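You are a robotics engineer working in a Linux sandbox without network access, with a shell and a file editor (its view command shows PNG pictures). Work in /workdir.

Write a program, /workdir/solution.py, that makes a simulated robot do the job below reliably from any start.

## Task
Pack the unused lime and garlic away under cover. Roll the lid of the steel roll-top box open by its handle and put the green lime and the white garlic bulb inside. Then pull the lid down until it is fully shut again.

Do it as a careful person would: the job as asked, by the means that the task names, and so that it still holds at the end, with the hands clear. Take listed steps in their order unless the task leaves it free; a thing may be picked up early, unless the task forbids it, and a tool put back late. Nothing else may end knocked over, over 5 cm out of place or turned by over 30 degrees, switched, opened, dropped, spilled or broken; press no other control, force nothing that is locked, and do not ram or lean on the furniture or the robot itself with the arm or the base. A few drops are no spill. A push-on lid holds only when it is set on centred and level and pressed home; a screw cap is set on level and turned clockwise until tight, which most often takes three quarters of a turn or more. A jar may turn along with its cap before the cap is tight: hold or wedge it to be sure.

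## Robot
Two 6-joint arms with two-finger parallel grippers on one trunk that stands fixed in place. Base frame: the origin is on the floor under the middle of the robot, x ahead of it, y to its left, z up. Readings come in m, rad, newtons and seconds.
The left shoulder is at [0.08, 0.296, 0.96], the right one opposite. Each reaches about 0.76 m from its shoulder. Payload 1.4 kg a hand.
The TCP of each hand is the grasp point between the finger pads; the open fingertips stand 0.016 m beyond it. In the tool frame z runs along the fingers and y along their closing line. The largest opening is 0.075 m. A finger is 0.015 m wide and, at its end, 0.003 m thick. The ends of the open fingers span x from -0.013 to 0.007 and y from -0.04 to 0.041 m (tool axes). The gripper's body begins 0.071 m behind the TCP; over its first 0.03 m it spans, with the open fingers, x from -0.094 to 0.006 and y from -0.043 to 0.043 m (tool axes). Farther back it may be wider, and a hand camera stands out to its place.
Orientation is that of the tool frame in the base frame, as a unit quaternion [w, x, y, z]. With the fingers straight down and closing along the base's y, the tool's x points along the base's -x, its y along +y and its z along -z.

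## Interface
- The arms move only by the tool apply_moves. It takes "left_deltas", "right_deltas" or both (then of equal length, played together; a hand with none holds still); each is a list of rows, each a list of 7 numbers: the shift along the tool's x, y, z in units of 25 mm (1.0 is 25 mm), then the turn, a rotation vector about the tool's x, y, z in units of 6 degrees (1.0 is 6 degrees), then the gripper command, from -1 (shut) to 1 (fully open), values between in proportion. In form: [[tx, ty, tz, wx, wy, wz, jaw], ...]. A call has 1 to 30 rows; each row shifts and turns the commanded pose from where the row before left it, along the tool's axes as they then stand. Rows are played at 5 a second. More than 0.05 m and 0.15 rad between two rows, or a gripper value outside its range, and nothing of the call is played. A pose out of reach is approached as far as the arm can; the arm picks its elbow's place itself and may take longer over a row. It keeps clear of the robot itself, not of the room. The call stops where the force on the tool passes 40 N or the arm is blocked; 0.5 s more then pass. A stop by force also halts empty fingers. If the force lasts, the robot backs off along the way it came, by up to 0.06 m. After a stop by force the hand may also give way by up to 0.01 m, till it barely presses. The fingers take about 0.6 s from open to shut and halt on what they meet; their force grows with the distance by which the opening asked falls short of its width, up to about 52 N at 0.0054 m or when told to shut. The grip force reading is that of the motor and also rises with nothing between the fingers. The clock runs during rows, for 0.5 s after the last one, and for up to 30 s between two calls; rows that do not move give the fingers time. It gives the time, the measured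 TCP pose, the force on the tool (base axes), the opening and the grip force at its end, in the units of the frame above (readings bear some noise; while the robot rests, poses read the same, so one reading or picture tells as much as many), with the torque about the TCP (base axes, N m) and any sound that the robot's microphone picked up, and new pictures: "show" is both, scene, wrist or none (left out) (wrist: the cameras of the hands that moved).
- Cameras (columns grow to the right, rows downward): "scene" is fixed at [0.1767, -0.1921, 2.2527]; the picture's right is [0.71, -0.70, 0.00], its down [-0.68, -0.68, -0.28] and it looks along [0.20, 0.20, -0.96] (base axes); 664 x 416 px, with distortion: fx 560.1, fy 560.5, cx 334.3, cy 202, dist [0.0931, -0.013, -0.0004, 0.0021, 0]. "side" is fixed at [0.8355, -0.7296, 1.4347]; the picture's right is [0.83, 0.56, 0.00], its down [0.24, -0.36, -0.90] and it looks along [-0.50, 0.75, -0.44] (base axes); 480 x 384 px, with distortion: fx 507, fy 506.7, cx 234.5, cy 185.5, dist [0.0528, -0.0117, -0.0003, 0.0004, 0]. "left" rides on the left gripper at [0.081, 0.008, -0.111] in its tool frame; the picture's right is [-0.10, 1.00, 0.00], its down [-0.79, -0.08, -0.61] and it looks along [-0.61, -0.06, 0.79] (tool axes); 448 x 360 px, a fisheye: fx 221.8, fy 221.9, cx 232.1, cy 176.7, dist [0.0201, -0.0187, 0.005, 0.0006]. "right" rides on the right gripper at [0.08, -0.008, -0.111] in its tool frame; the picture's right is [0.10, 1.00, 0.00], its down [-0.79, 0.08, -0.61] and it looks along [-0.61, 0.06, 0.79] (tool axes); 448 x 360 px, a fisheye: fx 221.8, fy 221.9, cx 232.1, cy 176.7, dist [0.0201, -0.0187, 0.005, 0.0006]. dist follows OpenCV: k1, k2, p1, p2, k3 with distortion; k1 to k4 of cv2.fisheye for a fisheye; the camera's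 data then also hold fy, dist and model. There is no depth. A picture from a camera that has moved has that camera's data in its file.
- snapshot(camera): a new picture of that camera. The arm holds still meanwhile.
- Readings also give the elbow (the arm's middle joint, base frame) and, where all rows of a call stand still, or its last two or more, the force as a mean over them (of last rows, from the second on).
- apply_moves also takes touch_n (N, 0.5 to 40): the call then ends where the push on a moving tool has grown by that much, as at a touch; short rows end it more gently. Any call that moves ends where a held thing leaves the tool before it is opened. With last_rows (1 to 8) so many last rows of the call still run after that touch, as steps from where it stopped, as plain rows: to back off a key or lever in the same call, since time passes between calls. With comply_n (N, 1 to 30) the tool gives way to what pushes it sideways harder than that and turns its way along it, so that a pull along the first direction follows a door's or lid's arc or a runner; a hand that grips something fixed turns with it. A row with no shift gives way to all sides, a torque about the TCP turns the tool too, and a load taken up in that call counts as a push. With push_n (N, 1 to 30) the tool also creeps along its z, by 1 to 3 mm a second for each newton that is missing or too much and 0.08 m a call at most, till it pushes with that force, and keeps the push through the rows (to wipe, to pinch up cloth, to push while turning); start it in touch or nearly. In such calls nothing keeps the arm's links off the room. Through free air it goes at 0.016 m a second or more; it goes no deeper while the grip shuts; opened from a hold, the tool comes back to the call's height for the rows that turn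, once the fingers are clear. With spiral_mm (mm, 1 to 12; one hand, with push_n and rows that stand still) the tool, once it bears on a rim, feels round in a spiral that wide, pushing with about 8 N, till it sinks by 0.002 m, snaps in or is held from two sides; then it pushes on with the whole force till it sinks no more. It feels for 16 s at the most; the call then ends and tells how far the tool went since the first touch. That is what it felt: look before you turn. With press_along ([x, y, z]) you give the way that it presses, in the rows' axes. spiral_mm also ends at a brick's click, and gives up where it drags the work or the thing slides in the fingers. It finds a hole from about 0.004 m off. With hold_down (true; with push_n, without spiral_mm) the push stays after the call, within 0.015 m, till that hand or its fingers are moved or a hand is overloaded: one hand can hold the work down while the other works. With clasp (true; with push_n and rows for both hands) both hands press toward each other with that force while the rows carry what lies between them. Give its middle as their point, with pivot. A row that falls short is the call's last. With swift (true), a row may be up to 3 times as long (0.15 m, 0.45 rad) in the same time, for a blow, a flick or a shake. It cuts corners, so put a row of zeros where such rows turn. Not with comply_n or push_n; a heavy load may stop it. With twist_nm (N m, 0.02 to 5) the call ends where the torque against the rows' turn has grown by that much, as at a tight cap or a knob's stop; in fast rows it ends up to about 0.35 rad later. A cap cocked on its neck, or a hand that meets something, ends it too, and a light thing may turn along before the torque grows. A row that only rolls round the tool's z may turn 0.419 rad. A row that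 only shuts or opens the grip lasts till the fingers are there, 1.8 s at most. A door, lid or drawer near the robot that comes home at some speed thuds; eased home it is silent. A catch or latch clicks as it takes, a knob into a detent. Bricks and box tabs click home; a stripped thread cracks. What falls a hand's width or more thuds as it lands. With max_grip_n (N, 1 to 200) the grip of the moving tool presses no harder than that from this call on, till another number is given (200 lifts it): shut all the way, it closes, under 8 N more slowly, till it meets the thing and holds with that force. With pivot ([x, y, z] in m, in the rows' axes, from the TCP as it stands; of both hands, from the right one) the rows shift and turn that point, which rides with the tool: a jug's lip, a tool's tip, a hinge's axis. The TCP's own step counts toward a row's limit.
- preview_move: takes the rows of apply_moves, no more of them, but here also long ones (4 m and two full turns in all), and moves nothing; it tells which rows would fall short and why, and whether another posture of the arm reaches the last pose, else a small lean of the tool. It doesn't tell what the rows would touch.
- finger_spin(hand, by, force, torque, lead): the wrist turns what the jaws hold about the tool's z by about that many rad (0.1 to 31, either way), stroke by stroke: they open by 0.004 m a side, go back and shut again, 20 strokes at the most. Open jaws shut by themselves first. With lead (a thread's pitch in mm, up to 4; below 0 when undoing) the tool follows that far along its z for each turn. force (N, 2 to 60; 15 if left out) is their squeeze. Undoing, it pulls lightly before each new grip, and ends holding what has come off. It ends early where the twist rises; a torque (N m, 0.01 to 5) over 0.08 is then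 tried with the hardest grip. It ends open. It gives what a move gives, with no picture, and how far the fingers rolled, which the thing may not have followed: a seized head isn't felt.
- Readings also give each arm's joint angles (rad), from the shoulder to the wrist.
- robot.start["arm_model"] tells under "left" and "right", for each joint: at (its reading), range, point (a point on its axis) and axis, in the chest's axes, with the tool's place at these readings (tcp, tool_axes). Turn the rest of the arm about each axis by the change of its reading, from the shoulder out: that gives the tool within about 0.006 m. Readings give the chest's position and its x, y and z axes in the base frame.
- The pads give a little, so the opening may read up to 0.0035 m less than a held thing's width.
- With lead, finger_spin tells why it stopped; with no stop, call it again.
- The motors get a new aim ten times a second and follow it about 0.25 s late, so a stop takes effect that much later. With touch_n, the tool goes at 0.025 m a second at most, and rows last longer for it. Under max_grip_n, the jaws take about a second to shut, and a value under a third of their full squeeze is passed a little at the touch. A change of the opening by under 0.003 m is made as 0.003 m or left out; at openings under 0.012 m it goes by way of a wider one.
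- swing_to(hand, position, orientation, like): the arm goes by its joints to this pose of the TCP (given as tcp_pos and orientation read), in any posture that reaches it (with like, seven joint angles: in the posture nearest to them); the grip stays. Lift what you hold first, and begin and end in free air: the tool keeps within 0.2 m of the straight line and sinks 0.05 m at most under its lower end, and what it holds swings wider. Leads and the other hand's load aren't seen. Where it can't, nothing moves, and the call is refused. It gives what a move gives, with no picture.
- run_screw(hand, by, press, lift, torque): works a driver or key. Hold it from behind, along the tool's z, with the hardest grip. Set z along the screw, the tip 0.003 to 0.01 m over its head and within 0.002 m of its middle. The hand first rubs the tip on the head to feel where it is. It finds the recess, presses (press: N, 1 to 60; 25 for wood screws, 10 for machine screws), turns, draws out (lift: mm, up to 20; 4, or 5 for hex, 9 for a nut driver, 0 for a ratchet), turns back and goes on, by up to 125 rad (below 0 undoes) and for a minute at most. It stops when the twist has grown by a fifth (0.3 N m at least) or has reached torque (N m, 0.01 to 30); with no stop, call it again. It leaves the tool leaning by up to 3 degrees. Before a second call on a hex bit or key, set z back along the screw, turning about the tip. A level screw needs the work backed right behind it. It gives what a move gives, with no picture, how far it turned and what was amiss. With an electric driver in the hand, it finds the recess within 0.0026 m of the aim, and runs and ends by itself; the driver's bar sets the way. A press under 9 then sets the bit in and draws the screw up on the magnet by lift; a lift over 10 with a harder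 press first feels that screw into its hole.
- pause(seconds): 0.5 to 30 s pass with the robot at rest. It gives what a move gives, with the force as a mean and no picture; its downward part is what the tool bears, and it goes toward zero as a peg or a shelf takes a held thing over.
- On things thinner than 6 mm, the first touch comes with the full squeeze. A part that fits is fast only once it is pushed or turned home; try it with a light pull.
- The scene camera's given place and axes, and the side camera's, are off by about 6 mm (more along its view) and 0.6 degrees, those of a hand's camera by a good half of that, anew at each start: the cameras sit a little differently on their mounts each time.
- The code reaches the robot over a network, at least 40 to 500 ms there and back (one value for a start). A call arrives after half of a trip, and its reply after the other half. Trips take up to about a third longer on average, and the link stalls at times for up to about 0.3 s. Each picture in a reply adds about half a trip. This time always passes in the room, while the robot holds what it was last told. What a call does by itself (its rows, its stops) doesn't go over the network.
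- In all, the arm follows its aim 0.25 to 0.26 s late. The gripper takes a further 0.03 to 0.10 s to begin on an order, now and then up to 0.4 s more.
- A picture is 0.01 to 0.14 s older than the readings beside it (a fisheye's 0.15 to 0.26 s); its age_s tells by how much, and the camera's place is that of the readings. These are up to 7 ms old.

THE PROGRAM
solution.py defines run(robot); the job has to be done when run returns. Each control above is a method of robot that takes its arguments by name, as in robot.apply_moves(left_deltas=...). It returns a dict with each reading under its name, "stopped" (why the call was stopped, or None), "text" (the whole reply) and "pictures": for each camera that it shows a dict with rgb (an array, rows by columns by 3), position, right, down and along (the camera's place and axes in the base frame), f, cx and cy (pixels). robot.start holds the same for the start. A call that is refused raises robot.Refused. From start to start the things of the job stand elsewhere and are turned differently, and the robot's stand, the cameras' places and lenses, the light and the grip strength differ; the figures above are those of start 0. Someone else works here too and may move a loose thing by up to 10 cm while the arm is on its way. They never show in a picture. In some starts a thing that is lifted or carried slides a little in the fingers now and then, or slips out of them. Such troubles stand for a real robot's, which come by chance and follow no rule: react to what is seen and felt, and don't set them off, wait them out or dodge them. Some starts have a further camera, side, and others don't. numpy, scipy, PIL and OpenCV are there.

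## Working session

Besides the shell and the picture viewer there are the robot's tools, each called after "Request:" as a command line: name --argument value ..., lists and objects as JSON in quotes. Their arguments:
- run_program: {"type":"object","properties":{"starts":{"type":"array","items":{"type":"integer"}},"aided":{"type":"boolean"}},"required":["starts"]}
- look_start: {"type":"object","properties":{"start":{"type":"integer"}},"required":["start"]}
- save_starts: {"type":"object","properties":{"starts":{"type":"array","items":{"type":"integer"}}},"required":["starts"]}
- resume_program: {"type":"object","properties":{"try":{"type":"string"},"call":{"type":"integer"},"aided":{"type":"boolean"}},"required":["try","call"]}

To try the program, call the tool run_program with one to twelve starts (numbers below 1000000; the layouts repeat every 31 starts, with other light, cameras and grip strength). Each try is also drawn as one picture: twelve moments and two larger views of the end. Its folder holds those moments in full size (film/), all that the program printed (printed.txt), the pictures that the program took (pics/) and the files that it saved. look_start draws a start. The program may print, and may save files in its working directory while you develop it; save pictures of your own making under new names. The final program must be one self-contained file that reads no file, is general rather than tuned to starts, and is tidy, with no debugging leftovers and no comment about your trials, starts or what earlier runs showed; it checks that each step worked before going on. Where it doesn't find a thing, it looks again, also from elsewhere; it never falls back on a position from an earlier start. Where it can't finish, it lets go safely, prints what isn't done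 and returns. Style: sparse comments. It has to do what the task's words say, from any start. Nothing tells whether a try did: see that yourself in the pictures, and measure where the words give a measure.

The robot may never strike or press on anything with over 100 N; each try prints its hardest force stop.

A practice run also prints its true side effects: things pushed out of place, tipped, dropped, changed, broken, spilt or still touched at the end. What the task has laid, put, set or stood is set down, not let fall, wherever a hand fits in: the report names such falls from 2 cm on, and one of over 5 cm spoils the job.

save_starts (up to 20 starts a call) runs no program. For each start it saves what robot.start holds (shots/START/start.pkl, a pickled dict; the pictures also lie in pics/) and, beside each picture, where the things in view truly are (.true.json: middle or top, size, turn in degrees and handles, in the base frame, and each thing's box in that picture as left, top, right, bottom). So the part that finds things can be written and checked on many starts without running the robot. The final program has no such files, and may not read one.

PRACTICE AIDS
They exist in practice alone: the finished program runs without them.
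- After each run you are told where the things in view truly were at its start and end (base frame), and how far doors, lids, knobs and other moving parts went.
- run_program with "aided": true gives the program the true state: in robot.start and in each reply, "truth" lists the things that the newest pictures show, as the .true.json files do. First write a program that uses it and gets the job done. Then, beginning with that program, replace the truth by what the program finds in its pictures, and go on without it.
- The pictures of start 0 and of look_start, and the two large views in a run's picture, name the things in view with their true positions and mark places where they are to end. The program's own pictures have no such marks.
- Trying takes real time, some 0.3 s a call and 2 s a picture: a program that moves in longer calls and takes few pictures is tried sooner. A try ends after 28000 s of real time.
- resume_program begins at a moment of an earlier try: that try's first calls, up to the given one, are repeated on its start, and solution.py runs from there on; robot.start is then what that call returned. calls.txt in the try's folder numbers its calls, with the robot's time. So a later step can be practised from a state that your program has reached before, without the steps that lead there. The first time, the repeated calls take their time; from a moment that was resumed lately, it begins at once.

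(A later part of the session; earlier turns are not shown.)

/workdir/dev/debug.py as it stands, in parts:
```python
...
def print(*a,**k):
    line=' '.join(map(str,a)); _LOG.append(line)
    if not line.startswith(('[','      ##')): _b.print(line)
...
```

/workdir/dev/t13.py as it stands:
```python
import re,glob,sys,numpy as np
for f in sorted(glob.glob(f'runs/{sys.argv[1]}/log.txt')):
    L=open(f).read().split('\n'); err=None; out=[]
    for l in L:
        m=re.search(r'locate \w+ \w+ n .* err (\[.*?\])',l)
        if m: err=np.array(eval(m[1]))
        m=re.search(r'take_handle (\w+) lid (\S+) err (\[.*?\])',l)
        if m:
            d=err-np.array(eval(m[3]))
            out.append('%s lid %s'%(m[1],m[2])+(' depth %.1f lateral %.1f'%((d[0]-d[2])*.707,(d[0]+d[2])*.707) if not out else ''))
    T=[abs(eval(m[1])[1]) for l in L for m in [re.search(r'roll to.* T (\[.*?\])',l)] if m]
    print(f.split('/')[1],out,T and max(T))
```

Request:
run_program --starts '[45,46,47,48,50,51,52,54,55,56,59,61]'

```text
start 45: the program ran to its end; ended at 257 s after 136 calls; force stops 0; side effects: none; picture: runs/014_start45/film.png
truly, at the start (base frame, m): steel roll-top box lid middle [0.565, -0.017, 1.026], turned to -0.0 degrees (shut 0.0, open 78.0); lime middle [0.446, 0.166, 0.933], turned 59.0 degrees; garlic bulb middle [0.414, -0.143, 0.936], turned 152.0 degrees; prep bowl middle [0.475, -0.37, 0.944], turned 90.0 degrees; teaspoon middle [0.595, -0.35, 0.917], turned 94.0 degrees; left pantry cupboard door middle [0.395, 0.273, 0.51], turned to 0.0 degrees (shut 0.0, open 108.0); kitchen roll middle [0.65, 0.37, 1.025], turned 90.0 degrees; right pantry cupboard door middle [0.395, -0.071, 0.51], turned to 0.0 degrees (shut 0.0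, open 108.0); top utensil unit drawer middle [0.591, -0.548, 0.779], slid to 0.0 (shut 0.0, open 0.47); steel roll-top box middle [0.631, -0.017, 1.002], turned -90.0 degrees
truly, at the end (base frame, m): steel roll-top box lid middle [0.569, -0.015, 1.026], turned to -0.0 degrees (shut 0.0, open 78.0); lime middle [0.6, 0.053, 0.943], turned 77.0 degrees; bread bin top [0.644, -0.016, 0.92], turned -91.0 degrees; garlic bulb middle [0.608, -0.081, 0.946], turned 127.0 degrees; prep bowl middle [0.475, -0.37, 0.944], turned 90.0 degrees; chopping board leaf middle [0.468, -0.669, 0.919], turned to -0.0 degrees (shut 180.0, open 0.0); teaspoon middle [0.595, -0.35, 0.917], turned 94.0 degrees; kitchen roll middle [0.65, 0.37, 1.025], turned 90.0 degrees; top utensil unit drawer middle [0.591, -0.548, 0.779], slid to 0.0 (shut 0.0, open 0.47)
truly, parts that move: steel roll-top box lid turns from 0 (shut) to 78 (open) degrees: -0 at the start, -0 to 70.2 on the way, -0 at the end; left pantry cupboard door turns from 0 (shut) to 108 (open) degrees: 0 at the start, 0 to 0 on the way, 0 at the end; right pantry cupboard door turns from 0 (shut) to 108 (open) degrees: 0 at the start, 0 to 0 on the way, 0 at the end; top utensil unit drawer slides from 0 (shut) to 470 (open) mm: 0 at the start, 0 to 0 on the way, 0 at the end; chopping board leaf turns from 180 (shut) to 0 (open) degrees: -0 at the start, -0 to -0 on the way, -0 at the end
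The lime and the garlic are in the box and its lid is shut.
END calls 136 time 256.8

start 46: the program ran to its end; ended at 238 s after 130 calls; force stops 0; side effects: none; picture: runs/014_start46/film.png
truly, at the start (base frame, m): steel roll-top box lid middle [0.515, 0.022, 1.026], turned to -0.0 degrees (shut 0.0, open 78.0); lime middle [0.377, 0.158, 0.933], turned -23.0 degrees; garlic bulb middle [0.352, -0.169, 0.936], turned 10.0 degrees; prep bowl middle [0.425, -0.37, 0.944], turned 90.0 degrees; chopping board leaf middle [0.418, -0.669, 0.919], turned to -0.0 degrees (shut 180.0, open 0.0); kitchen roll middle [0.6, 0.37, 1.025], turned 90.0 degrees; teaspoon middle [0.545, -0.35, 0.917], turned 94.0 degrees; top utensil unit drawer middle [0.541, -0.548, 0.779], slid to 0.0 (shut 0.0, open 0.47); steel roll-top box middle [0.581, 0.022, 1.002], turned -90.0 degrees; folding chopping board middle [0.594, -0.667, 0.919], turned 90.0 degrees
truly, at the end (base frame, m): steel roll-top box lid middle [0.52, 0.022, 1.026], turned to -0.0 degrees (shut 0.0, open 78.0); lime middle [0.539, 0.102, 0.943], turned 1.0 degrees; garlic bulb middle [0.54, -0.05, 0.946], turned -13.0 degrees; prep bowl middle [0.425, -0.37, 0.944], turned 90.0 degrees; chopping board leaf middle [0.418, -0.669, 0.919], turned to -0.0 degrees (shut 180.0, open 0.0); teaspoon middle [0.545, -0.35, 0.917], turned 94.0 degrees; kitchen roll middle [0.6, 0.37, 1.025], turned 90.0 degrees; top utensil unit drawer middle [0.541, -0.548, 0.779], slid to 0.0 (shut 0.0, open 0.47); folding chopping board middle [0.594, -0.667, 0.919], turned 90.0 degrees
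truly, parts that move: steel roll-top box lid turns from 0 (shut) to 78 (open) degrees: -0 at the start, -0 to 64 on the way, -0 at the end; chopping board leaf turns from 180 (shut) to 0 (open) degrees: -0 at the start, -0 to -0 on the way, -0 at the end; top utensil unit drawer slides from 0 (shut) to 470 (open) mm: 0 at the start, 0 to 0 on the way, 0 at the end; right pantry cupboard door turns from 0 (shut) to 108 (open) degrees: 0 at the start, 0 to 0 on the way, 0 at the end; salt mill head turns from 0 (shut) to 360 (open) degrees: 0 at the start, 0 to 0 on the way, 0 at the end; left pantry cupboard door turns from 0 (shut) to 108 (open) degrees: 0 at the start, 0 to 0 on the way, 0 at the end
The lime and the garlic are in the box and its lid is shut.
END calls 130 time 237.6

start 47: the program ran to its end; ended at 238 s after 128 calls; force stops 0; side effects: none; picture: runs/014_start47/film.png
truly, at the start (base frame, m): steel roll-top box lid middle [0.565, -0.057, 1.026], turned to -0.0 degrees (shut 0.0, open 78.0); lime middle [0.519, 0.186, 0.933], turned -108.0 degrees; garlic bulb middle [0.384, -0.182, 0.936], turned 51.0 degrees; prep bowl middle [0.475, -0.37, 0.944], turned 90.0 degrees; teaspoon middle [0.595, -0.35, 0.917], turned 94.0 degrees; chopping board leaf middle [0.468, -0.669, 0.919], turned to -0.0 degrees (shut 180.0, open 0.0); top utensil unit drawer middle [0.591, -0.548, 0.779], slid to 0.0 (shut 0.0, open 0.47); left pantry cupboard door middle [0.395, 0.273, 0.51], turned to 0.0 degrees (shut 0.0, open 108.0); kitchen roll middle [0.65, 0.37, 1.025], turned 90.0 degrees; second utensil unit drawer middle [0.591, -0.548, 0.635], slid to 0.0 (shut 0.0, open 0.47)
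truly, at the end (base frame, m): steel roll-top box lid middle [0.568, -0.056, 1.026], turned to -0.0 degrees (shut 0.0, open 78.0); lime middle [0.593, 0.019, 0.943], turned -40.0 degrees; bread bin top [0.644, -0.057, 0.92], turned -91.0 degrees; garlic bulb middle [0.587, -0.128, 0.946], turned 30.0 degrees; prep bowl middle [0.475, -0.37, 0.944], turned 90.0 degrees; chopping board leaf middle [0.468, -0.669, 0.919], turned to -0.0 degrees (shut 180.0, open 0.0); teaspoon middle [0.595, -0.35, 0.917], turned 94.0 degrees; kitchen roll middle [0.65, 0.37, 1.025], turned 90.0 degrees
truly, parts that move: steel roll-top box lid turns from 0 (shut) to 78 (open) degrees: -0 at the start, -0 to 63.4 on the way, -0 at the end; chopping board leaf turns from 180 (shut) to 0 (open) degrees: -0 at the start, -0 to -0 on the way, -0 at the end; top utensil unit drawer slides from 0 (shut) to 470 (open) mm: 0 at the start, 0 to 0 on the way, 0 at the end; left pantry cupboard door turns from 0 (shut) to 108 (open) degrees: 0 at the start, 0 to 0 on the way, 0 at the end; second utensil unit drawer slides from 0 (shut) to 470 (open) mm: 0 at the start, 0 to 0 on the way, 0 at the end; right pantry cupboard door turns from 0 (shut) to 108 (open) degrees: 0 at the start, 0 to 0 on the way, 0 at the end
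The lime and the garlic are in the box and its lid is shut.
END calls 128 time 237.8

start 48: the program ran to its end; ended at 262 s after 139 calls; force stops 0; side effects: none; picture: runs/014_start48/film.png
truly, at the start (base frame, m): steel roll-top box lid middle [0.565, -0.033, 1.026], turned to -0.0 degrees (shut 0.0, open 78.0); lime middle [0.406, 0.127, 0.933], turned 38.0 degrees; garlic bulb middle [0.397, -0.167, 0.936], turned 65.0 degrees; prep bowl middle [0.475, -0.37, 0.944], turned 90.0 degrees; teaspoon middle [0.595, -0.35, 0.917], turned 94.0 degrees; chopping board leaf middle [0.468, -0.669, 0.919], turned to -0.0 degrees (shut 180.0, open 0.0); top utensil unit drawer middle [0.591, -0.548, 0.779], slid to 0.0 (shut 0.0, open 0.47); left pantry cupboard door middle [0.395, 0.273, 0.51], turned to 0.0 degrees (shut 0.0, open 108.0); kitchen roll middle [0.65, 0.37, 1.025], turned 90.0 degrees; second utensil unit drawer middle [0.591, -0.548, 0.635], slid to 0.0 (shut 0.0, open 0.47)
truly, at the end (base frame, m): steel roll-top box lid middle [0.569, -0.032, 1.026], turned to -0.0 degrees (shut 0.0, open 78.0); lime middle [0.589, 0.048, 0.943], turned -15.0 degrees; garlic bulb middle [0.596, -0.1, 0.946], turned 41.0 degrees; prep bowl middle [0.475, -0.37, 0.944], turned 90.0 degrees; chopping board leaf middle [0.468, -0.669, 0.919], turned to -0.0 degrees (shut 180.0, open 0.0); teaspoon middle [0.595, -0.35, 0.917], turned 94.0 degrees; kitchen roll middle [0.65, 0.37, 1.025], turned 90.0 degrees; top utensil unit drawer middle [0.591, -0.548, 0.779], slid to 0.0 (shut 0.0, open 0.47)
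truly, parts that move: steel roll-top box lid turns from 0 (shut) to 78 (open) degrees: -0 at the start, -0 to 63.1 on the way, -0 at the end; chopping board leaf turns from 180 (shut) to 0 (open) degrees: -0 at the start, -0 to -0 on the way, -0 at the end; top utensil unit drawer slides from 0 (shut) to 470 (open) mm: 0 at the start, 0 to 0 on the way, 0 at the end; left pantry cupboard door turns from 0 (shut) to 108 (open) degrees: 0 at the start, 0 to 0 on the way, 0 at the end; second utensil unit drawer slides from 0 (shut) to 470 (open) mm: 0 at the start, 0 to 0 on the way, 0 at the end; right pantry cupboard door turns from 0 (shut) to 108 (open) degrees: 0 at the start, 0 to 0 on the way, 0 at the end
The lime and the garlic are in the box and its lid is shut.
END calls 139 time 261.4

start 50: the program ran to its end; ended at 247 s after 135 calls; force stops 0; side effects: none; picture: runs/014_start50/film.png
truly, at the start (base frame, m): steel roll-top box lid middle [0.565, -0.036, 1.026], turned to -0.0 degrees (shut 0.0, open 78.0); lime middle [0.432, 0.102, 0.933], turned -167.0 degrees; garlic bulb middle [0.389, -0.105, 0.936], turned 32.0 degrees; prep bowl middle [0.475, -0.37, 0.944], turned 90.0 degrees; teaspoon middle [0.595, -0.35, 0.917], turned 94.0 degrees; left pantry cupboard door middle [0.395, 0.273, 0.51], turned to 0.0 degrees (shut 0.0, open 108.0); kitchen roll middle [0.65, 0.37, 1.025], turned 90.0 degrees; right pantry cupboard door middle [0.395, -0.071, 0.51], turned to 0.0 degrees (shut 0.0, open 108.0); steel roll-top box middle [0.631, -0.036, 1.002], turned -90.0 degrees; top utensil unit drawer middle [0.591, -0.548, 0.779], slid to 0.0 (shut 0.0, open 0.47)
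truly, at the end (base frame, m): steel roll-top box lid middle [0.571, -0.035, 1.026], turned to -0.0 degrees (shut 0.0, open 78.0); lime middle [0.593, 0.034, 0.943], turned -146.0 degrees; bread bin top [0.647, -0.036, 0.92], turned -91.0 degrees; garlic bulb middle [0.598, -0.11, 0.946], turned 0.0 degrees; prep bowl middle [0.475, -0.37, 0.944], turned 90.0 degrees; chopping board leaf middle [0.468, -0.669, 0.919], turned to -0.0 degrees (shut 180.0, open 0.0); teaspoon middle [0.595, -0.35, 0.917], turned 94.0 degrees; kitchen roll middle [0.65, 0.37, 1.025], turned 90.0 degrees
truly, parts that move: steel roll-top box lid turns from 0 (shut) to 78 (open) degrees: -0 at the start, -0 to 63.5 on the way, -0 at the end; left pantry cupboard door turns from 0 (shut) to 108 (open) degrees: 0 at the start, 0 to 0 on the way, 0 at the end; right pantry cupboard door turns from 0 (shut) to 108 (open) degrees: 0 at the start, 0 to 0 on the way, 0 at the end; top utensil unit drawer slides from 0 (shut) to 470 (open) mm: 0 at the start, 0 to 0 on the way, 0 at the end; chopping board leaf turns from 180 (shut) to 0 (open) degrees: -0 at the start, -0 to -0 on the way, -0 at the end
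The lime and the garlic are in the box and its lid is shut.
END calls 135 time 246.7

start 51: the program ran to its end; ended at 294 s after 128 calls; force stops 0; side effects: none; picture: runs/014_start51/film.png
truly, at the start (base frame, m): steel roll-top box lid middle [0.565, -0.018, 1.026], turned to -0.0 degrees (shut 0.0, open 78.0); lime middle [0.431, 0.092, 0.933], turned 54.0 degrees; garlic bulb middle [0.378, -0.16, 0.936], turned -62.0 degrees; prep bowl middle [0.475, -0.42, 0.944], turned 90.0 degrees; teaspoon middle [0.595, -0.4, 0.917], turned 94.0 degrees; kitchen roll middle [0.65, 0.32, 1.025], turned 90.0 degrees; top utensil unit drawer middle [0.591, -0.598, 0.779], slid to 0.0 (shut 0.0, open 0.47); chopping board leaf middle [0.468, -0.719, 0.919], turned to -0.0 degrees (shut 180.0, open 0.0); left pantry cupboard door middle [0.395, 0.223, 0.51], turned to 0.0 degrees (shut 0.0, open 108.0); second utensil unit drawer middle [0.591, -0.598, 0.635], slid to 0.0 (shut 0.0, open 0.47)
truly, at the end (base frame, m): steel roll-top box lid middle [0.569, -0.017, 1.026], turned to -0.0 degrees (shut 0.0, open 78.0); lime middle [0.581, 0.04, 0.943], turned 4.0 degrees; garlic bulb middle [0.586, -0.086, 0.946], turned -89.0 degrees; prep bowl middle [0.475, -0.42, 0.944], turned 90.0 degrees; chopping board leaf middle [0.468, -0.719, 0.919], turned to -0.0 degrees (shut 180.0, open 0.0); teaspoon middle [0.595, -0.4, 0.917], turned 94.0 degrees; kitchen roll middle [0.65, 0.32, 1.025], turned 90.0 degrees
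truly, parts that move: steel roll-top box lid turns from 0 (shut) to 78 (open) degrees: -0 at the start, -0 to 63.2 on the way, -0 at the end; top utensil unit drawer slides from 0 (shut) to 470 (open) mm: 0 at the start, 0 to 0 on the way, 0 at the end; chopping board leaf turns from 180 (shut) to 0 (open) degrees: -0 at the start, -0 to -0 on the way, -0 at the end; left pantry cupboard door turns from 0 (shut) to 108 (open) degrees: 0 at the start, 0 to 0 on the way, 0 at the end; second utensil unit drawer slides from 0 (shut) to 470 (open) mm: 0 at the start, 0 to 0 on the way, 0 at the end; right pantry cupboard door turns from 0 (shut) to 108 (open) degrees: 0 at the start, 0 to 0 on the way, 0 at the end
The lime and the garlic are in the box and its lid is shut.
END calls 128 time 293.1

start 52: the program ran to its end; ended at 242 s after 130 calls; force stops 0; side effects: none; picture: runs/014_start52/film.png
truly, at the start (base frame, m): steel roll-top box lid middle [0.515, -0.098, 1.026], turned to -0.0 degrees (shut 0.0, open 78.0); lime middle [0.403, 0.094, 0.933], turned 175.0 degrees; garlic bulb middle [0.331, -0.263, 0.936], turned -79.0 degrees; prep bowl middle [0.425, -0.42, 0.944], turned 90.0 degrees; kitchen roll middle [0.6, 0.32, 1.025], turned 90.0 degrees; teaspoon middle [0.545, -0.4, 0.917], turned 94.0 degrees; chopping board leaf middle [0.418, -0.719, 0.919], turned to -0.0 degrees (shut 180.0, open 0.0); top utensil unit drawer middle [0.541, -0.598, 0.779], slid to 0.0 (shut 0.0, open 0.47)
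truly, at the end (base frame, m): steel roll-top box lid middle [0.521, -0.096, 1.026], turned to -0.0 degrees (shut 0.0, open 78.0); lime middle [0.549, -0.025, 0.943], turned -156.0 degrees; bread bin top [0.597, -0.098, 0.92], turned -91.0 degrees; garlic bulb middle [0.55, -0.166, 0.946], turned -86.0 degrees; prep bowl middle [0.425, -0.42, 0.944], turned 90.0 degrees; teaspoon middle [0.545, -0.4, 0.917], turned 94.0 degrees; chopping board leaf middle [0.418, -0.719, 0.919], turned to -0.0 degrees (shut 180.0, open 0.0); kitchen roll middle [0.6, 0.32, 1.025], turned 90.0 degrees; top utensil unit drawer middle [0.541, -0.598, 0.779], slid to 0.0 (shut 0.0, open 0.47); folding chopping board middle [0.594, -0.717, 0.919], turned 90.0 degrees
truly, parts that move: steel roll-top box lid turns from 0 (shut) to 78 (open) degrees: -0 at the start, -0 to 65.1 on the way, -0 at the end; chopping board leaf turns from 180 (shut) to 0 (open) degrees: -0 at the start, -0 to -0 on the way, -0 at the end; top utensil unit drawer slides from 0 (shut) to 470 (open) mm: 0 at the start, 0 to 0 on the way, 0 at the end; right pantry cupboard door turns from 0 (shut) to 108 (open) degrees: 0 at the start, 0 to 0 on the way, 0 at the end; left pantry cupboard door turns from 0 (shut) to 108 (open) degrees: 0 at the start, 0 to 0 on the way, 0 at the end
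The lime and the garlic are in the box and its lid is shut.
END calls 130 time 241.4

start 54: the program ran to its end; ended at 248 s after 114 calls; force stops 0; side effects: none; picture: runs/014_start54/film.png
truly, at the start (base frame, m): steel roll-top box lid middle [0.565, 0.045, 1.026], turned to -0.0 degrees (shut 0.0, open 78.0); lime middle [0.382, 0.189, 0.933], turned 162.0 degrees; garlic bulb middle [0.428, -0.048, 0.936], turned -81.0 degrees; prep bowl middle [0.475, -0.27, 0.944], turned 90.0 degrees; teaspoon middle [0.595, -0.25, 0.917], turned 94.0 degrees; chopping board leaf middle [0.468, -0.569, 0.919], turned to -0.0 degrees (shut 180.0, open 0.0); top utensil unit drawer middle [0.591, -0.448, 0.779], slid to 0.0 (shut 0.0, open 0.47); left pantry cupboard door middle [0.395, 0.373, 0.51], turned to 0.0 degrees (shut 0.0, open 108.0); kitchen roll middle [0.65, 0.47, 1.025], turned 90.0 degrees; second utensil unit drawer middle [0.591, -0.448, 0.635], slid to 0.0 (shut 0.0, open 0.47)
truly, at the end (base frame, m): steel roll-top box lid middle [0.722, 0.044, 1.066], turned to 63.7 degrees (shut 0.0, open 78.0); lime middle [0.382, 0.189, 0.933], turned 162.0 degrees; bread bin top [0.641, 0.045, 0.92], turned -90.0 degrees; garlic bulb middle [0.428, -0.048, 0.936], turned -81.0 degrees; chopping board leaf middle [0.468, -0.569, 0.919], turned to -0.0 degrees (shut 180.0, open 0.0); prep bowl middle [0.475, -0.27, 0.944], turned 90.0 degrees; kitchen roll middle [0.65, 0.47, 1.025], turned 90.0 degrees; folding chopping board middle [0.644, -0.567, 0.919], turned 90.0 degrees; teaspoon middle [0.595, -0.25, 0.917], turned 94.0 degrees; top utensil unit drawer middle [0.591, -0.448, 0.779], slid to 0.0 (shut 0.0, open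 0.47)
truly, parts that move: steel roll-top box lid turns from 0 (shut) to 78 (open) degrees: -0 at the start, -0 to 63.7 on the way, 63.7 at the end; chopping board leaf turns from 180 (shut) to 0 (open) degrees: -0 at the start, -0 to -0 on the way, -0 at the end; top utensil unit drawer slides from 0 (shut) to 470 (open) mm: 0 at the start, 0 to 0 on the way, 0 at the end; left pantry cupboard door turns from 0 (shut) to 108 (open) degrees: 0 at the start, 0 to 0 on the way, 0 at the end; second utensil unit drawer slides from 0 (shut) to 470 (open) mm: 0 at the start, 0 to 0 on the way, 0 at the end
Stopped: the handle could not be gripped.
Not done: the lime is not in the box; the garlic is not in the box; the lid is not shut.
END calls 114 time 248.0

start 55: the program ran to its end; ended at 312 s after 138 calls; force stops 0; side effects: none; picture: runs/014_start55/film.png
truly, at the start (base frame, m): steel roll-top box lid middle [0.515, -0.073, 1.026], turned to -0.0 degrees (shut 0.0, open 78.0); lime middle [0.334, 0.168, 0.933], turned 115.0 degrees; garlic bulb middle [0.371, -0.205, 0.936], turned 155.0 degrees; prep bowl middle [0.425, -0.37, 0.944], turned 90.0 degrees; chopping board leaf middle [0.418, -0.669, 0.919], turned to -0.0 degrees (shut 180.0, open 0.0); kitchen roll middle [0.6, 0.37, 1.025], turned 90.0 degrees; teaspoon middle [0.545, -0.35, 0.917], turned 94.0 degrees; top utensil unit drawer middle [0.541, -0.548, 0.779], slid to 0.0 (shut 0.0, open 0.47); folding chopping board middle [0.594, -0.667, 0.919], turned 90.0 degrees
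truly, at the end (base frame, m): steel roll-top box lid middle [0.519, -0.072, 1.026], turned to -0.0 degrees (shut 0.0, open 78.0); lime middle [0.559, -0.01, 0.943], turned 156.0 degrees; bread bin top [0.594, -0.073, 0.92], turned -91.0 degrees; garlic bulb middle [0.572, -0.148, 0.946], turned 136.0 degrees; prep bowl middle [0.425, -0.37, 0.944], turned 90.0 degrees; chopping board leaf middle [0.418, -0.669, 0.919], turned to -0.0 degrees (shut 180.0, open 0.0); teaspoon middle [0.545, -0.35, 0.917], turned 94.0 degrees; kitchen roll middle [0.6, 0.37, 1.025], turned 90.0 degrees; top utensil unit drawer middle [0.541, -0.548, 0.779], slid to 0.0 (shut 0.0, open 0.47); folding chopping board middle [0.594, -0.667, 0.919], turned 90.0 degrees
truly, parts that move: steel roll-top box lid turns from 0 (shut) to 78 (open) degrees: -0 at the start, -0 to 70.1 on the way, -0 at the end; chopping board leaf turns from 180 (shut) to 0 (open) degrees: -0 at the start, -0 to -0 on the way, -0 at the end; top utensil unit drawer slides from 0 (shut) to 470 (open) mm: 0 at the start, 0 to 0 on the way, 0 at the end; right pantry cupboard door turns from 0 (shut) to 108 (open) degrees: 0 at the start, 0 to 0 on the way, 0 at the end; left pantry cupboard door turns from 0 (shut) to 108 (open) degrees: 0 at the start, 0 to 0 on the way, 0 at the end
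The lime and the garlic are in the box and its lid is shut.
END calls 138 time 311.3

start 56: the program ran to its end; ended at 251 s after 130 calls; force stops 0; side effects: none; picture: runs/014_start56/film.png
truly, at the start (base frame, m): steel roll-top box lid middle [0.515, 0.072, 1.026], turned to -0.0 degrees (shut 0.0, open 78.0); lime middle [0.355, 0.208, 0.933], turned -40.0 degrees; garlic bulb middle [0.378, -0.146, 0.936], turned -19.0 degrees; prep bowl middle [0.425, -0.32, 0.944], turned 90.0 degrees; chopping board leaf middle [0.418, -0.619, 0.919], turned to -0.0 degrees (shut 180.0, open 0.0); kitchen roll middle [0.6, 0.42, 1.025], turned 90.0 degrees; teaspoon middle [0.545, -0.3, 0.917], turned 94.0 degrees; steel roll-top box middle [0.581, 0.072, 1.002], turned -90.0 degrees; top utensil unit drawer middle [0.541, -0.498, 0.779], slid to 0.0 (shut 0.0, open 0.47); folding chopping board middle [0.594, -0.617, 0.919], turned 90.0 degrees
truly, at the end (base frame, m): steel roll-top box lid middle [0.52, 0.072, 1.026], turned to -0.0 degrees (shut 0.0, open 78.0); lime middle [0.542, 0.139, 0.943], turned -22.0 degrees; garlic bulb middle [0.537, 0.003, 0.946], turned -44.0 degrees; prep bowl middle [0.425, -0.32, 0.944], turned 90.0 degrees; chopping board leaf middle [0.418, -0.619, 0.919], turned to -0.0 degrees (shut 180.0, open 0.0); kitchen roll middle [0.6, 0.42, 1.025], turned 90.0 degrees; teaspoon middle [0.545, -0.3, 0.917], turned 94.0 degrees; top utensil unit drawer middle [0.541, -0.498, 0.779], slid to 0.0 (shut 0.0, open 0.47); folding chopping board middle [0.594, -0.617, 0.919], turned 90.0 degrees
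truly, parts that move: steel roll-top box lid turns from 0 (shut) to 78 (open) degrees: -0 at the start, -0 to 63.4 on the way, -0 at the end; chopping board leaf turns from 180 (shut) to 0 (open) degrees: -0 at the start, -0 to -0 on the way, -0 at the end; top utensil unit drawer slides from 0 (shut) to 470 (open) mm: 0 at the start, 0 to 0 on the way, 0 at the end; left pantry cupboard door turns from 0 (shut) to 108 (open) degrees: 0 at the start, 0 to 0 on the way, 0 at the end; right pantry cupboard door turns from 0 (shut) to 108 (open) degrees: 0 at the start, 0 to 0 on the way, 0 at the end; salt mill head turns from 0 (shut) to 360 (open) degrees: 0 at the start, 0 to 0 on the way, 0 at the end
The lime and the garlic are in the box and its lid is shut.
END calls 130 time 250.3

start 59: the program ran to its end; ended at 231 s after 125 calls; force stops 0; side effects: none; picture: runs/014_start59/film.png
truly, at the start (base frame, m): steel roll-top box lid middle [0.565, 0.028, 1.026], turned to -0.0 degrees (shut 0.0, open 78.0); lime middle [0.421, 0.169, 0.933], turned 4.0 degrees; garlic bulb middle [0.381, -0.174, 0.936], turned -103.0 degrees; prep bowl middle [0.475, -0.37, 0.944], turned 90.0 degrees; teaspoon middle [0.595, -0.35, 0.917], turned 94.0 degrees; chopping board leaf middle [0.468, -0.669, 0.919], turned to -0.0 degrees (shut 180.0, open 0.0); top utensil unit drawer middle [0.591, -0.548, 0.779], slid to 0.0 (shut 0.0, open 0.47); left pantry cupboard door middle [0.395, 0.273, 0.51], turned to 0.0 degrees (shut 0.0, open 108.0); kitchen roll middle [0.65, 0.37, 1.025], turned 90.0 degrees; second utensil unit drawer middle [0.591, -0.548, 0.635], slid to 0.0 (shut 0.0, open 0.47); steel roll-top box middle [0.631, 0.028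, 1.002], turned -90.0 degrees
truly, at the end (base frame, m): steel roll-top box lid middle [0.569, 0.028, 1.026], turned to -0.0 degrees (shut 0.0, open 78.0); lime middle [0.585, 0.101, 0.943], turned 23.0 degrees; garlic bulb middle [0.585, -0.043, 0.946], turned -124.0 degrees; prep bowl middle [0.475, -0.37, 0.944], turned 90.0 degrees; chopping board leaf middle [0.468, -0.669, 0.919], turned to -0.0 degrees (shut 180.0, open 0.0); teaspoon middle [0.595, -0.35, 0.917], turned 94.0 degrees; kitchen roll middle [0.65, 0.37, 1.025], turned 90.0 degrees; top utensil unit drawer middle [0.591, -0.548, 0.779], slid to 0.0 (shut 0.0, open 0.47)
truly, parts that move: steel roll-top box lid turns from 0 (shut) to 78 (open) degrees: -0 at the start, -0 to 63.2 on the way, -0 at the end; chopping board leaf turns from 180 (shut) to 0 (open) degrees: -0 at the start, -0 to -0 on the way, -0 at the end; top utensil unit drawer slides from 0 (shut) to 470 (open) mm: 0 at the start, 0 to 0 on the way, 0 at the end; left pantry cupboard door turns from 0 (shut) to 108 (open) degrees: 0 at the start, 0 to 0 on the way, 0 at the end; second utensil unit drawer slides from 0 (shut) to 470 (open) mm: 0 at the start, 0 to 0 on the way, 0 at the end; right pantry cupboard door turns from 0 (shut) to 108 (open) degrees: 0 at the start, 0 to 0 on the way, 0 at the end
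The lime and the garlic are in the box and its lid is shut.
END calls 125 time 230.4

start 61: the program ran to its end; ended at 253 s after 133 calls; force stops 0; side effects: none; picture: runs/014_start61/film.png
truly, at the start (base frame, m): steel roll-top box lid middle [0.515, 0.077, 1.026], turned to -0.0 degrees (shut 0.0, open 78.0); lime middle [0.327, 0.169, 0.933], turned -142.0 degrees; garlic bulb middle [0.336, -0.175, 0.936], turned -92.0 degrees; prep bowl middle [0.425, -0.32, 0.944], turned 90.0 degrees; chopping board leaf middle [0.418, -0.619, 0.919], turned to -0.0 degrees (shut 180.0, open 0.0); kitchen roll middle [0.6, 0.42, 1.025], turned 90.0 degrees; teaspoon middle [0.545, -0.3, 0.917], turned 94.0 degrees; steel roll-top box middle [0.581, 0.077, 1.002], turned -90.0 degrees; top utensil unit drawer middle [0.541, -0.498, 0.779], slid to 0.0 (shut 0.0, open 0.47); folding chopping board middle [0.594, -0.617, 0.919], turned 90.0 degrees
truly, at the end (base frame, m): steel roll-top box lid middle [0.518, 0.077, 1.026], turned to -0.0 degrees (shut 0.0, open 78.0); lime middle [0.547, 0.137, 0.943], turned -144.0 degrees; garlic bulb middle [0.543, 0.001, 0.946], turned -122.0 degrees; prep bowl middle [0.425, -0.32, 0.944], turned 90.0 degrees; chopping board leaf middle [0.418, -0.619, 0.919], turned to -0.0 degrees (shut 180.0, open 0.0); kitchen roll middle [0.6, 0.42, 1.025], turned 90.0 degrees; teaspoon middle [0.545, -0.3, 0.917], turned 94.0 degrees; folding chopping board middle [0.594, -0.617, 0.919], turned 90.0 degrees; top utensil unit drawer middle [0.541, -0.498, 0.779], slid to 0.0 (shut 0.0, open 0.47)
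truly, parts that move: steel roll-top box lid turns from 0 (shut) to 78 (open) degrees: -0 at the start, -0 to 63.2 on the way, -0 at the end; chopping board leaf turns from 180 (shut) to 0 (open) degrees: -0 at the start, -0 to -0 on the way, -0 at the end; top utensil unit drawer slides from 0 (shut) to 470 (open) mm: 0 at the start, 0 to 0 on the way, 0 at the end; right pantry cupboard door turns from 0 (shut) to 108 (open) degrees: 0 at the start, 0 to 0 on the way, 0 at the end; salt mill head turns from 0 (shut) to 360 (open) degrees: 0 at the start, 0 to 0 on the way, 0 at the end; left pantry cupboard door turns from 0 (shut) to 108 (open) degrees: 0 at the start, 0 to 0 on the way, 0 at the end
The lime and the garlic are in the box and its lid is shut.
END calls 133 time 252.4
```

```bash
cd /workdir && head -90 runs/014_start54/log.txt | cut -c1-150; python dev/t13.py '014*'
```

```text
[5]   find_box [671.5  29.5] yaw 0.0 dz 10 score 0.52 
[5 12s]   find lime scene reach None -> [381, 174, 932] yaw -14 score 0.97 
[5 12s]   find garlic scene reach None -> [426, -61, 932] yaw -14 score 0.99 
[5 12s]   survey bowls [[475, -285]]
[7 20s]   locate left True n [176, 146, 146] err [6, -28, -5] rot [ 4.8 -0.8 -2.9]
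[8]   find_box [671.8  29.5] yaw 0.0 dz 0 score 0.54 
[10 25s]   settle True [439, 45, 995] off [0, 0, 0] rot [-0.1  0.1 -0.1] lag [-2, -1, -4]
[11 25s]   locate left True n [149, 129, 125] err [6, -29, -4] rot [ 4.9 -0.4 -3.3]
[13 28s]   settle True [446, 45, 987] off [0, 0, -3] rot [ 0.   0.5 -0.1] lag [-3, -1, 2]
[14 29s]   settle True [469, 45, 964] off [-1, 1, 0] rot [ 0.1 -0.4  0.2] lag [-4, 0, 2]
[15 33s]   grip w 0.0078 force 29.3 at [469, 44, 965]
[15 33s]   take_handle left lid -0.0 err [7, -28, -6]
[16 35s]   roll to 6.0 f 2.0 -> 2.5 w 0.0078 F [-1.9, 1.6, -4.8] T [-0.1, -0.03, -0.04]
[17 37s]   roll to 8.5 f 3.2 -> 6.2 w 0.0078 F [-3.6, 3.4, -6.2] T [-0.1, 0.02, -0.03]
[18 39s]   roll to 12.2 f 3.9 -> 10.9 w 0.0078 F [-4.8, 3.9, -6.4] T [-0.04, 0.13, 0.0]
[19 41s]   roll to 16.9 f 4.1 -> 15.8 w 0.0078 F [-3.8, 2.0, -5.1] T [-0.08, 0.22, 0.03]
[20 43s]   roll to 21.8 f 4.1 -> 21.3 w 0.0081 F [-5.4, 5.0, -7.4] T [-0.02, 0.1, 0.0]
[21 44s]   roll to 27.3 f 3.8 -> 27.1 w 0.0081 F [-5.1, 3.1, -5.7] T [0.02, 0.12, -0.01]
[22 46s]   roll to 33.1 f 3.5 -> 33.2 w 0.0081 F [-5.5, 4.0, -5.9] T [0.07, 0.12, 0.05]
[23 48s]   roll to 39.2 f 2.9 -> 39.1 w 0.0081 F [-7.1, 4.6, -5.7] T [0.08, 0.09, -0.01]
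[24 49s]   roll to 45.1 f 2.5 -> 43.7 w 0.0078 F [-7.3, 4.8, -5.1] T [0.03, 0.21, 0.06]
[25 51s]   roll to 49.7 f 2.7 -> 48.1 w 0.0078 F [-6.1, 4.1, -4.6] T [0.06, 0.23, 0.03]
      ## call 26 ['stopped in row 4 (left hand): the held thing left the tool; the commanded pose is now the measured one']
[26 53s]   roll to 54.1 f 2.9 -> 48.1 w 0.0000 F [0.3, -0.2, 0.1] T [-0.01, -0.05, 0.03]
[31]   find_box [674.5  29. ] yaw -0.3 dz 0 score 0.49 
[31]   lid_support scene expected 48.1 (0.00) best 52.0 (0.40)  
[33]   find_box [676.8  29.3] yaw 0.1 dz 0 score 0.46 
[35 75s]   settle True [539, 44, 1126] off [1, -1, -3] rot [0.2 0.3 0. ] lag [2, -1, -8]
[37 78s]   settle True [547, 44, 1120] off [0, 1, 1] rot [-0.  -0.4 -0.3] lag [-1, 0, 0]
[38 79s]   settle True [573, 44, 1099] off [-3, 3, 0] rot [0.3 0.6 0.2] lag [-4, 2, 1]
[39 83s]   grip w 0.0000 force 5.6 at [572, 45, 1100]
[44]   find_box [674.8  29. ] yaw -0.3 dz 0 score 0.49 
[44]   lid_support scene expected 48.1 (0.00) best 52.0 (0.41)  
[46]   find_box [676.8  29.3] yaw 0.1 dz 0 score 0.46 
[47 105s]   settle True [539, 44, 1126] off [-1, -1, -4] rot [0.4 0.2 0.5] lag [-1, -1, -4]
[50 108s]   settle True [547, 44, 1120] off [0, 0, 0] rot [ 0.2  0.1 -0.3] lag [-2, 2, 5]
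[52 111s]   settle True [573, 44, 1099] off [2, -2, 1] rot [-0.4 -0.2 -0. ] lag [-2, 0, 3]
[53 115s]   grip w 0.0000 force 9.2 at [576, 42, 1098]
[58]   find_box [674.3  29. ] yaw -0.3 dz 0 score 0.48 
[58]   lid_support scene expected 48.1 (-0.00) best 56.0 (0.29)  
[60 133s]   locate left True n [242, 225, 224] err [4, -28, -2] rot [ 4.8 -0.5 -2.5]
[61]   find_box [676.3  29.3] yaw 0.0 dz 0 score 0.45 
[62 136s]   settle True [539, 44, 1126] off [-1, 1, -2] rot [0.4 0.2 0.5] lag [-1, 1, -2]
[63 136s]   locate left True n [175, 159, 160] err [4, -30, -1] rot [ 5.  -0.4 -2.7]
[64 138s]   settle True [547, 44, 1120] off [-1, 1, 4] rot [ 0.  -0.4 -0.1] lag [-2, 1, 2]
[65 140s]   settle True [572, 44, 1099] off [-1, 0, 1] rot [-0.2 -0.1  0.1] lag [-4, 2, 3]
[66 144s]   grip w 0.0000 force 6.1 at [572, 44, 1099]
[71]   find_box [674.5  29. ] yaw -0.2 dz 0 score 0.49 
[71]   lid_support scene expected 48.1 (0.01) best 56.0 (0.29)  
[73 162s]   locate left True n [232, 217, 220] err [4, -27, -1] rot [ 4.9 -0.6 -2.5]
[74]   find_box [675.5  29. ] yaw -0.2 dz 0 score 0.45 
[75 165s]   settle True [538, 44, 1127] off [-1, 1, 0] rot [ 0.3 -0.2  0.5] lag [-1, 1, 0]
[76 165s]   locate left True n [171, 162, 165] err [4, -29, -1] rot [ 5.  -0.5 -2.8]
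[78 168s]   settle True [546, 44, 1120] off [0, 0, 2] rot [-0.4 -0.5 -0.1] lag [-3, 1, 6]
[79 170s]   settle True [578, 44, 1094] off [0, 1, -2] rot [ 0.1  0.7 -0. ] lag [-3, 2, 4]
[80 174s]   grip w 0.0000 force 11.1 at [580, 44, 1088]
[85]   find_box [674.5  29. ] yaw -0.2 dz 0 score 0.48 
[85]   lid_support scene expected 48.1 (0.03) best 54.0 (0.43)  
[87 192s]   locate left True n [238, 226, 223] err [4, -28, -1] rot [ 4.8 -0.6 -2.5]
[88]   find_box [676.  29.] yaw -0.2 dz 0 score 0.45 
[89 196s]   settle True [538, 44, 1126] off [-2, 1, 1] rot [ 0.2 -0.2  0.5] lag [-2, 1, 1]
[90 196s]   locate left True n [175, 158, 156] err [4, -30, -1] rot [ 5.  -0.5 -2.7]
[92 199s]   settle True [546, 44, 1120] off [1, 0, -2] rot [ 0.2  0.1 -0.2] lag [-2, 1, 4]
[93 200s]   settle True [567, 44, 1103] off [-2, 2, -2] rot [ 0.8  0.7 -0. ] lag [-5, 3, 2]
[94 204s]   grip w 0.0000 force 11.2 at [568, 44, 1102]
[99]   find_box [674.8  29. ] yaw -0.2 dz 0 score 0.48 
[99]   lid_support scene expected 48.1 (0.02) best 54.0 (0.43)  
[101 222s]   locate left True n [237, 224, 222] err [4, -28, -1] rot [ 4.9 -0.5 -2.5]
[102]   find_box [675.5  29. ] yaw -0.2 dz 0 score 0.45 
[103 226s]   settle True [538, 45, 1127] off [-1, 1, -3] rot [1.  0.2 0.6] lag [-1, 1, -3]
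[104 226s]   locate left True n [176, 163, 166] err [5, -30, -2] rot [ 5.  -0.1 -2.8]
[105 227s]   settle True [546, 45, 1120] off [-2, 0, 1] rot [-0.2  0.3  0.1] lag [-3, 0, -2]
[108 232s]   settle True [583, 44, 1091] off [4, 0, 12] rot [-0.8 -2.3  0.2] lag [-2, 3, 34]
[109 236s]   grip w 0.0000 force 8.8 at [586, 42, 1075]
[114]   find_box [674.8  28.8] yaw -0.5 dz 0 score 0.53 
[114]   lid_support scene expected 48.1 (0.02) best 65.0 (0.25)  
Stopped: the handle could not be gripped.
Not done: the lime is not in the box; the garlic is not in the box; the lid is not shut.
END calls 114 time 248.0
014_start45 ['right lid -0.0 depth -3.5 lateral 3.5', 'right lid 68.6'] 0.3
014_start46 ['left lid -0.0 depth -0.7 lateral -3.5', 'left lid 62.0'] 0.29
014_start47 ['right lid -0.0 depth -2.8 lateral -1.4', 'right lid 61.6'] 0.3
014_start48 ['right lid -0.0 depth 0.0 lateral -2.8', 'right lid 63.8'] 0.28
014_start50 ['right lid -0.0 depth -1.4 lateral -1.4', 'right lid 63.9'] 0.29
014_start51 ['right lid -0.0 depth -2.8 lateral 1.4', 'right lid 61.3'] 0.31
014_start52 ['right lid -0.0 depth -2.1 lateral 2.1', 'right lid 64.6'] 0.25
014_start54 ['left lid -0.0 depth -2.1 lateral 0.7'] 0.23
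014_start55 ['right lid -0.0 depth -0.7 lateral -0.7', 'right lid 68.2'] 0.27
014_start56 ['left lid -0.0 depth -2.8 lateral 2.8', 'left lid 62.8'] 0.26
014_start59 ['left lid -0.0 depth 0.0 lateral 4.2', 'left lid 62.0'] 0.31
014_start61 ['left lid -0.0 depth -1.4 lateral 2.8', 'left lid 63.7'] 0.2
```

View /workdir/runs/014_start54/film.png

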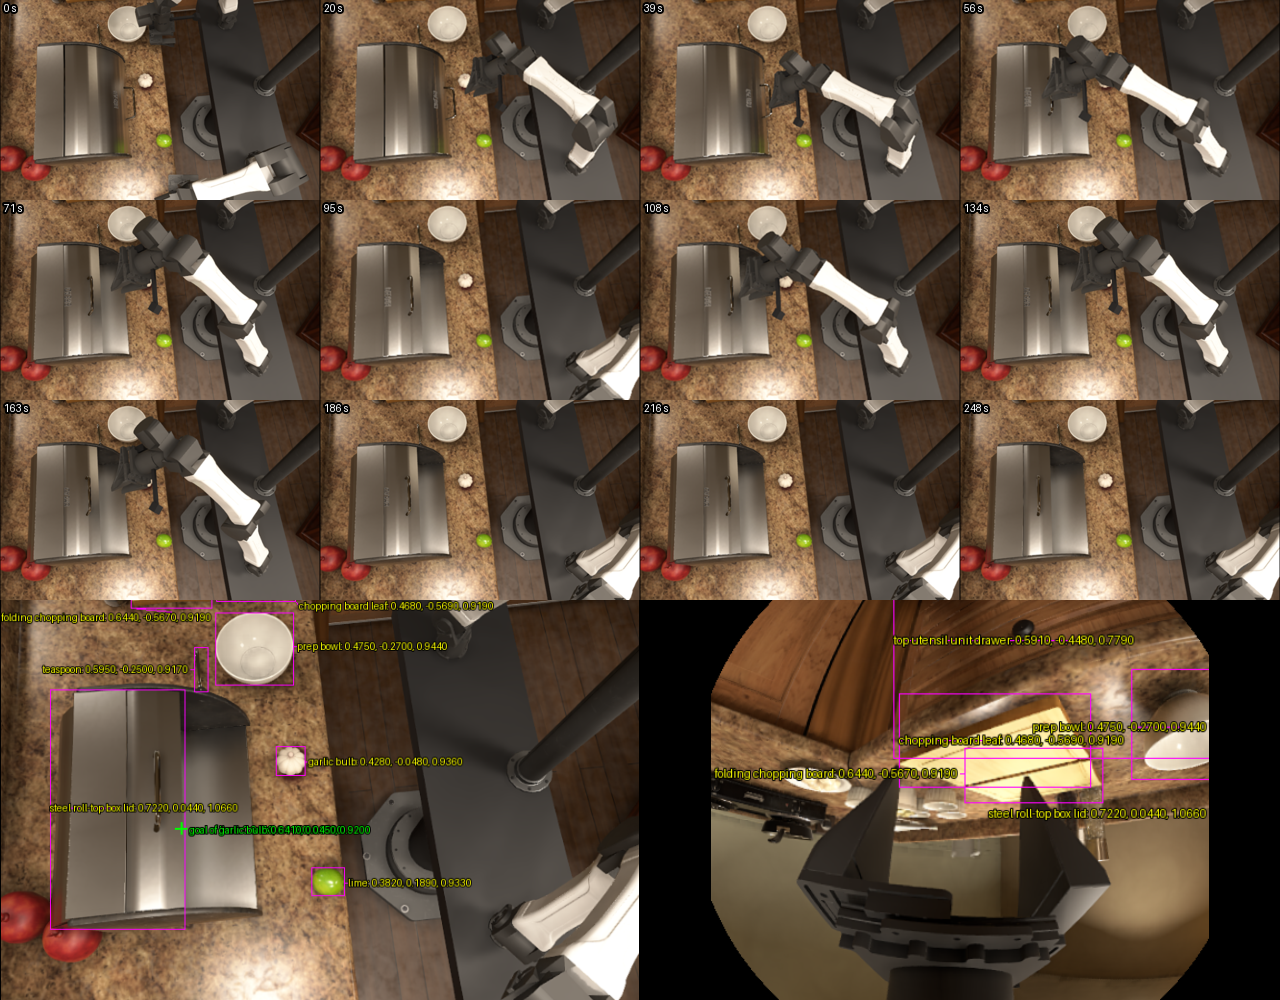

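```bash
cd /workdir && grep -c "pick False\|carry False\|search" runs/01[04]_*/log.txt | grep -v ":0"; grep "##" runs/01[04]_*/log.txt | grep -v "stops so far: 1'\]" | cut -c1-200; for f in runs/01[04]_*/log.txt; do echo -n "$(echo $f | cut -c6-16) "; grep -E "grip w 0.0[3-6]|carry|set_down" $f | sed -E 's/.*(grip|carry|set_down)( True| False)? w (0\.[0-9]+).* at \[[-0-9]+, [-0-9]+, ([0-9]+)\].*/\3 \4;/' | tr '\n' ' '; echo; done
cat > solution.py <<'E'
def run(robot):
    r=robot.snapshot(camera='left')
    print(robot.start['left_tcp_pos'],robot.start['left_orientation'],[(t['handles'],t['now'],t['pivot']) for t in r.get('truth',[]) if 'box lid' in t['name']])
E
```

```text
runs/010_start40/log.txt:1
runs/010_start44/log.txt:      ## call 125 ['stops so far: 1', 'stopped in row 3 (right hand): the arm was blocked; the commanded pose is now the measured one']
runs/014_start54/log.txt:      ## call 26 ['stopped in row 4 (left hand): the held thing left the tool; the commanded pose is now the measured one']
010_start31 0.0546 928; 0.0546 40; 0.0546 30; 0.0554 930; 0.0554 42; 0.0554 33; 
010_start33 0.0540 930; 0.0540 43; 0.0540 34; 0.0448 931; 0.0448 41; 0.0448 32; 
010_start34 0.0540 930; 0.0540 42; 0.0540 30; 0.0458 932; 0.0458 40; 0.0452 33; 
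010_start35 0.0544 929; 0.0544 42; 0.0544 31; 0.0448 930; 0.0448 41; 0.0440 28; 
010_start37 0.0484 929; 0.0484 42; 0.0482 30; 0.0540 928; 0.0540 40; 0.0540 29; 
010_start38 0.0551 930; 0.0551 42; 0.0548 30; 0.0447 929; 0.0447 40; 0.0447 32; 
010_start39 0.0541 930; 0.0541 41; 0.0541 30; 0.0556 931; 0.0540 41; 0.0538 35; 
010_start40 0.0550 931; 0.0550 39; 0.0550 33; 0.0476 930; 0.0476 41; 0.0468 40; 
010_start41 0.0551 930; 0.0545 39; 0.0545 38; 0.0448 932; 0.0448 41; 0.0448 31; 
010_start42 0.0541 932; 0.0541 41; 0.0541 33; 0.0493 932; 0.0493 41; 0.0493 34; 
010_start43 0.0550 932; 0.0550 43; 0.0550 34; 0.0476 931; 0.0476 39; 0.0475 30; 
010_start44 0.0530 932; 0.0530 40; 0.0530 34; 0.0451 931; 0.0451 39; 0.0451 32; 
014_start45 0.0547 934; 0.0547 41; 0.0547 36; 0.0538 931; 0.0538 41; 0.0536 32; 
014_start46 0.0540 929; 0.0540 39; 0.0540 33; 0.0443 928; 0.0443 40; 0.0443 28; 
014_start47 0.0537 932; 0.0537 43; 0.0534 33; 0.0483 928; 0.0483 40; 0.0480 28; 
014_start48 0.0538 930; 0.0538 42; 0.0538 33; 0.0441 935; 0.0441 36; 0.0441 36; 
014_start50 0.0548 931; 0.0548 41; 0.0548 31; 0.0473 931; 0.0473 41; 0.0473 31; 
014_start51 0.0549 932; 0.0549 39; 0.0549 34; 0.0441 934; 0.0441 43; 0.0441 35; 
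014_start52 0.0551 930; 0.0551 40; 0.0551 33; 0.0470 931; 0.0470 40; 0.0467 32; 
014_start54 
014_start55 0.0547 931; 0.0547 42; 0.0547 35; 0.0448 930; 0.0448 41; 0.0448 33; 
014_start56 0.0459 931; 0.0456 43; 0.0451 33; 0.0551 930; 0.0551 40; 0.0551 34; 
014_start59 0.0552 931; 0.0552 40; 0.0552 35; 0.0468 932; 0.0468 43; 0.0468 35; 
014_start61 0.0552 931; 0.0552 41; 0.0552 34; 0.0483 930; 0.0483 41; 0.0483 34; 
```

Request:
resume_program --try "014_start54" --call 25 --aided true

```text
start 54: the program ran to its end; ended at 51 s after 1 calls; force stops 0; side effects: bread bin lid is still touched; picture: runs/015_start54/film.png
truly, at the start (base frame, m): steel roll-top box lid middle [0.565, 0.045, 1.026], turned to -0.0 degrees (shut 0.0, open 78.0); lime middle [0.382, 0.189, 0.933], turned 162.0 degrees; garlic bulb middle [0.428, -0.048, 0.936], turned -81.0 degrees; prep bowl middle [0.475, -0.27, 0.944], turned 90.0 degrees; teaspoon middle [0.595, -0.25, 0.917], turned 94.0 degrees; chopping board leaf middle [0.468, -0.569, 0.919], turned to -0.0 degrees (shut 180.0, open 0.0); top utensil unit drawer middle [0.591, -0.448, 0.779], slid to 0.0 (shut 0.0, open 0.47); left pantry cupboard door middle [0.395, 0.373, 0.51], turned to 0.0 degrees (shut 0.0, open 108.0); kitchen roll middle [0.65, 0.47, 1.025], turned 90.0 degrees; second utensil unit drawer middle [0.591, -0.448, 0.635], slid to 0.0 (shut 0.0, open 0.47)
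truly, at the end (base frame, m): steel roll-top box lid middle [0.68, 0.045, 1.073], turned to 48.0 degrees (shut 0.0, open 78.0); lime middle [0.382, 0.189, 0.933], turned 162.0 degrees; garlic bulb middle [0.428, -0.048, 0.936], turned -81.0 degrees; steel roll-top box middle [0.631, 0.045, 1.002], turned -90.0 degrees; chopping board leaf middle [0.468, -0.569, 0.919], turned to -0.0 degrees (shut 180.0, open 0.0); prep bowl middle [0.475, -0.27, 0.944], turned 90.0 degrees; pomegranate middle [0.815, 0.233, 0.955], turned 160.0 degrees; teaspoon middle [0.595, -0.25, 0.917], turned 94.0 degrees; pomegranate middle [0.9, 0.193, 0.954], turned 90.0 degrees; kitchen roll middle [0.65, 0.47, 1.025], turned 90.0 degrees; folding chopping board middle [0.644, -0.567, 0.919], turned 90.0 degrees; top utensil unit drawer middle [0.591, -0.448, 0.779], slid to 0.0 (shut 0.0, open 0.47)
truly, parts that move: steel roll-top box lid turns from 0 (shut) to 78 (open) degrees: -0 at the start, -0 to 48 on the way, 48 at the end; chopping board leaf turns from 180 (shut) to 0 (open) degrees: -0 at the start, -0 to -0 on the way, -0 at the end; top utensil unit drawer slides from 0 (shut) to 470 (open) mm: 0 at the start, 0 to 0 on the way, 0 at the end; left pantry cupboard door turns from 0 (shut) to 108 (open) degrees: 0 at the start, 0 to 0 on the way, 0 at the end; second utensil unit drawer slides from 0 (shut) to 470 (open) mm: 0 at the start, 0 to 0 on the way, 0 at the end
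[0.561, 0.0748, 1.1054] [0.317, 0.609, 0.67, 0.283] [([[0.572, 0.045, 1.098]], 48.0, [0.675, 0.045, 0.92])]
```

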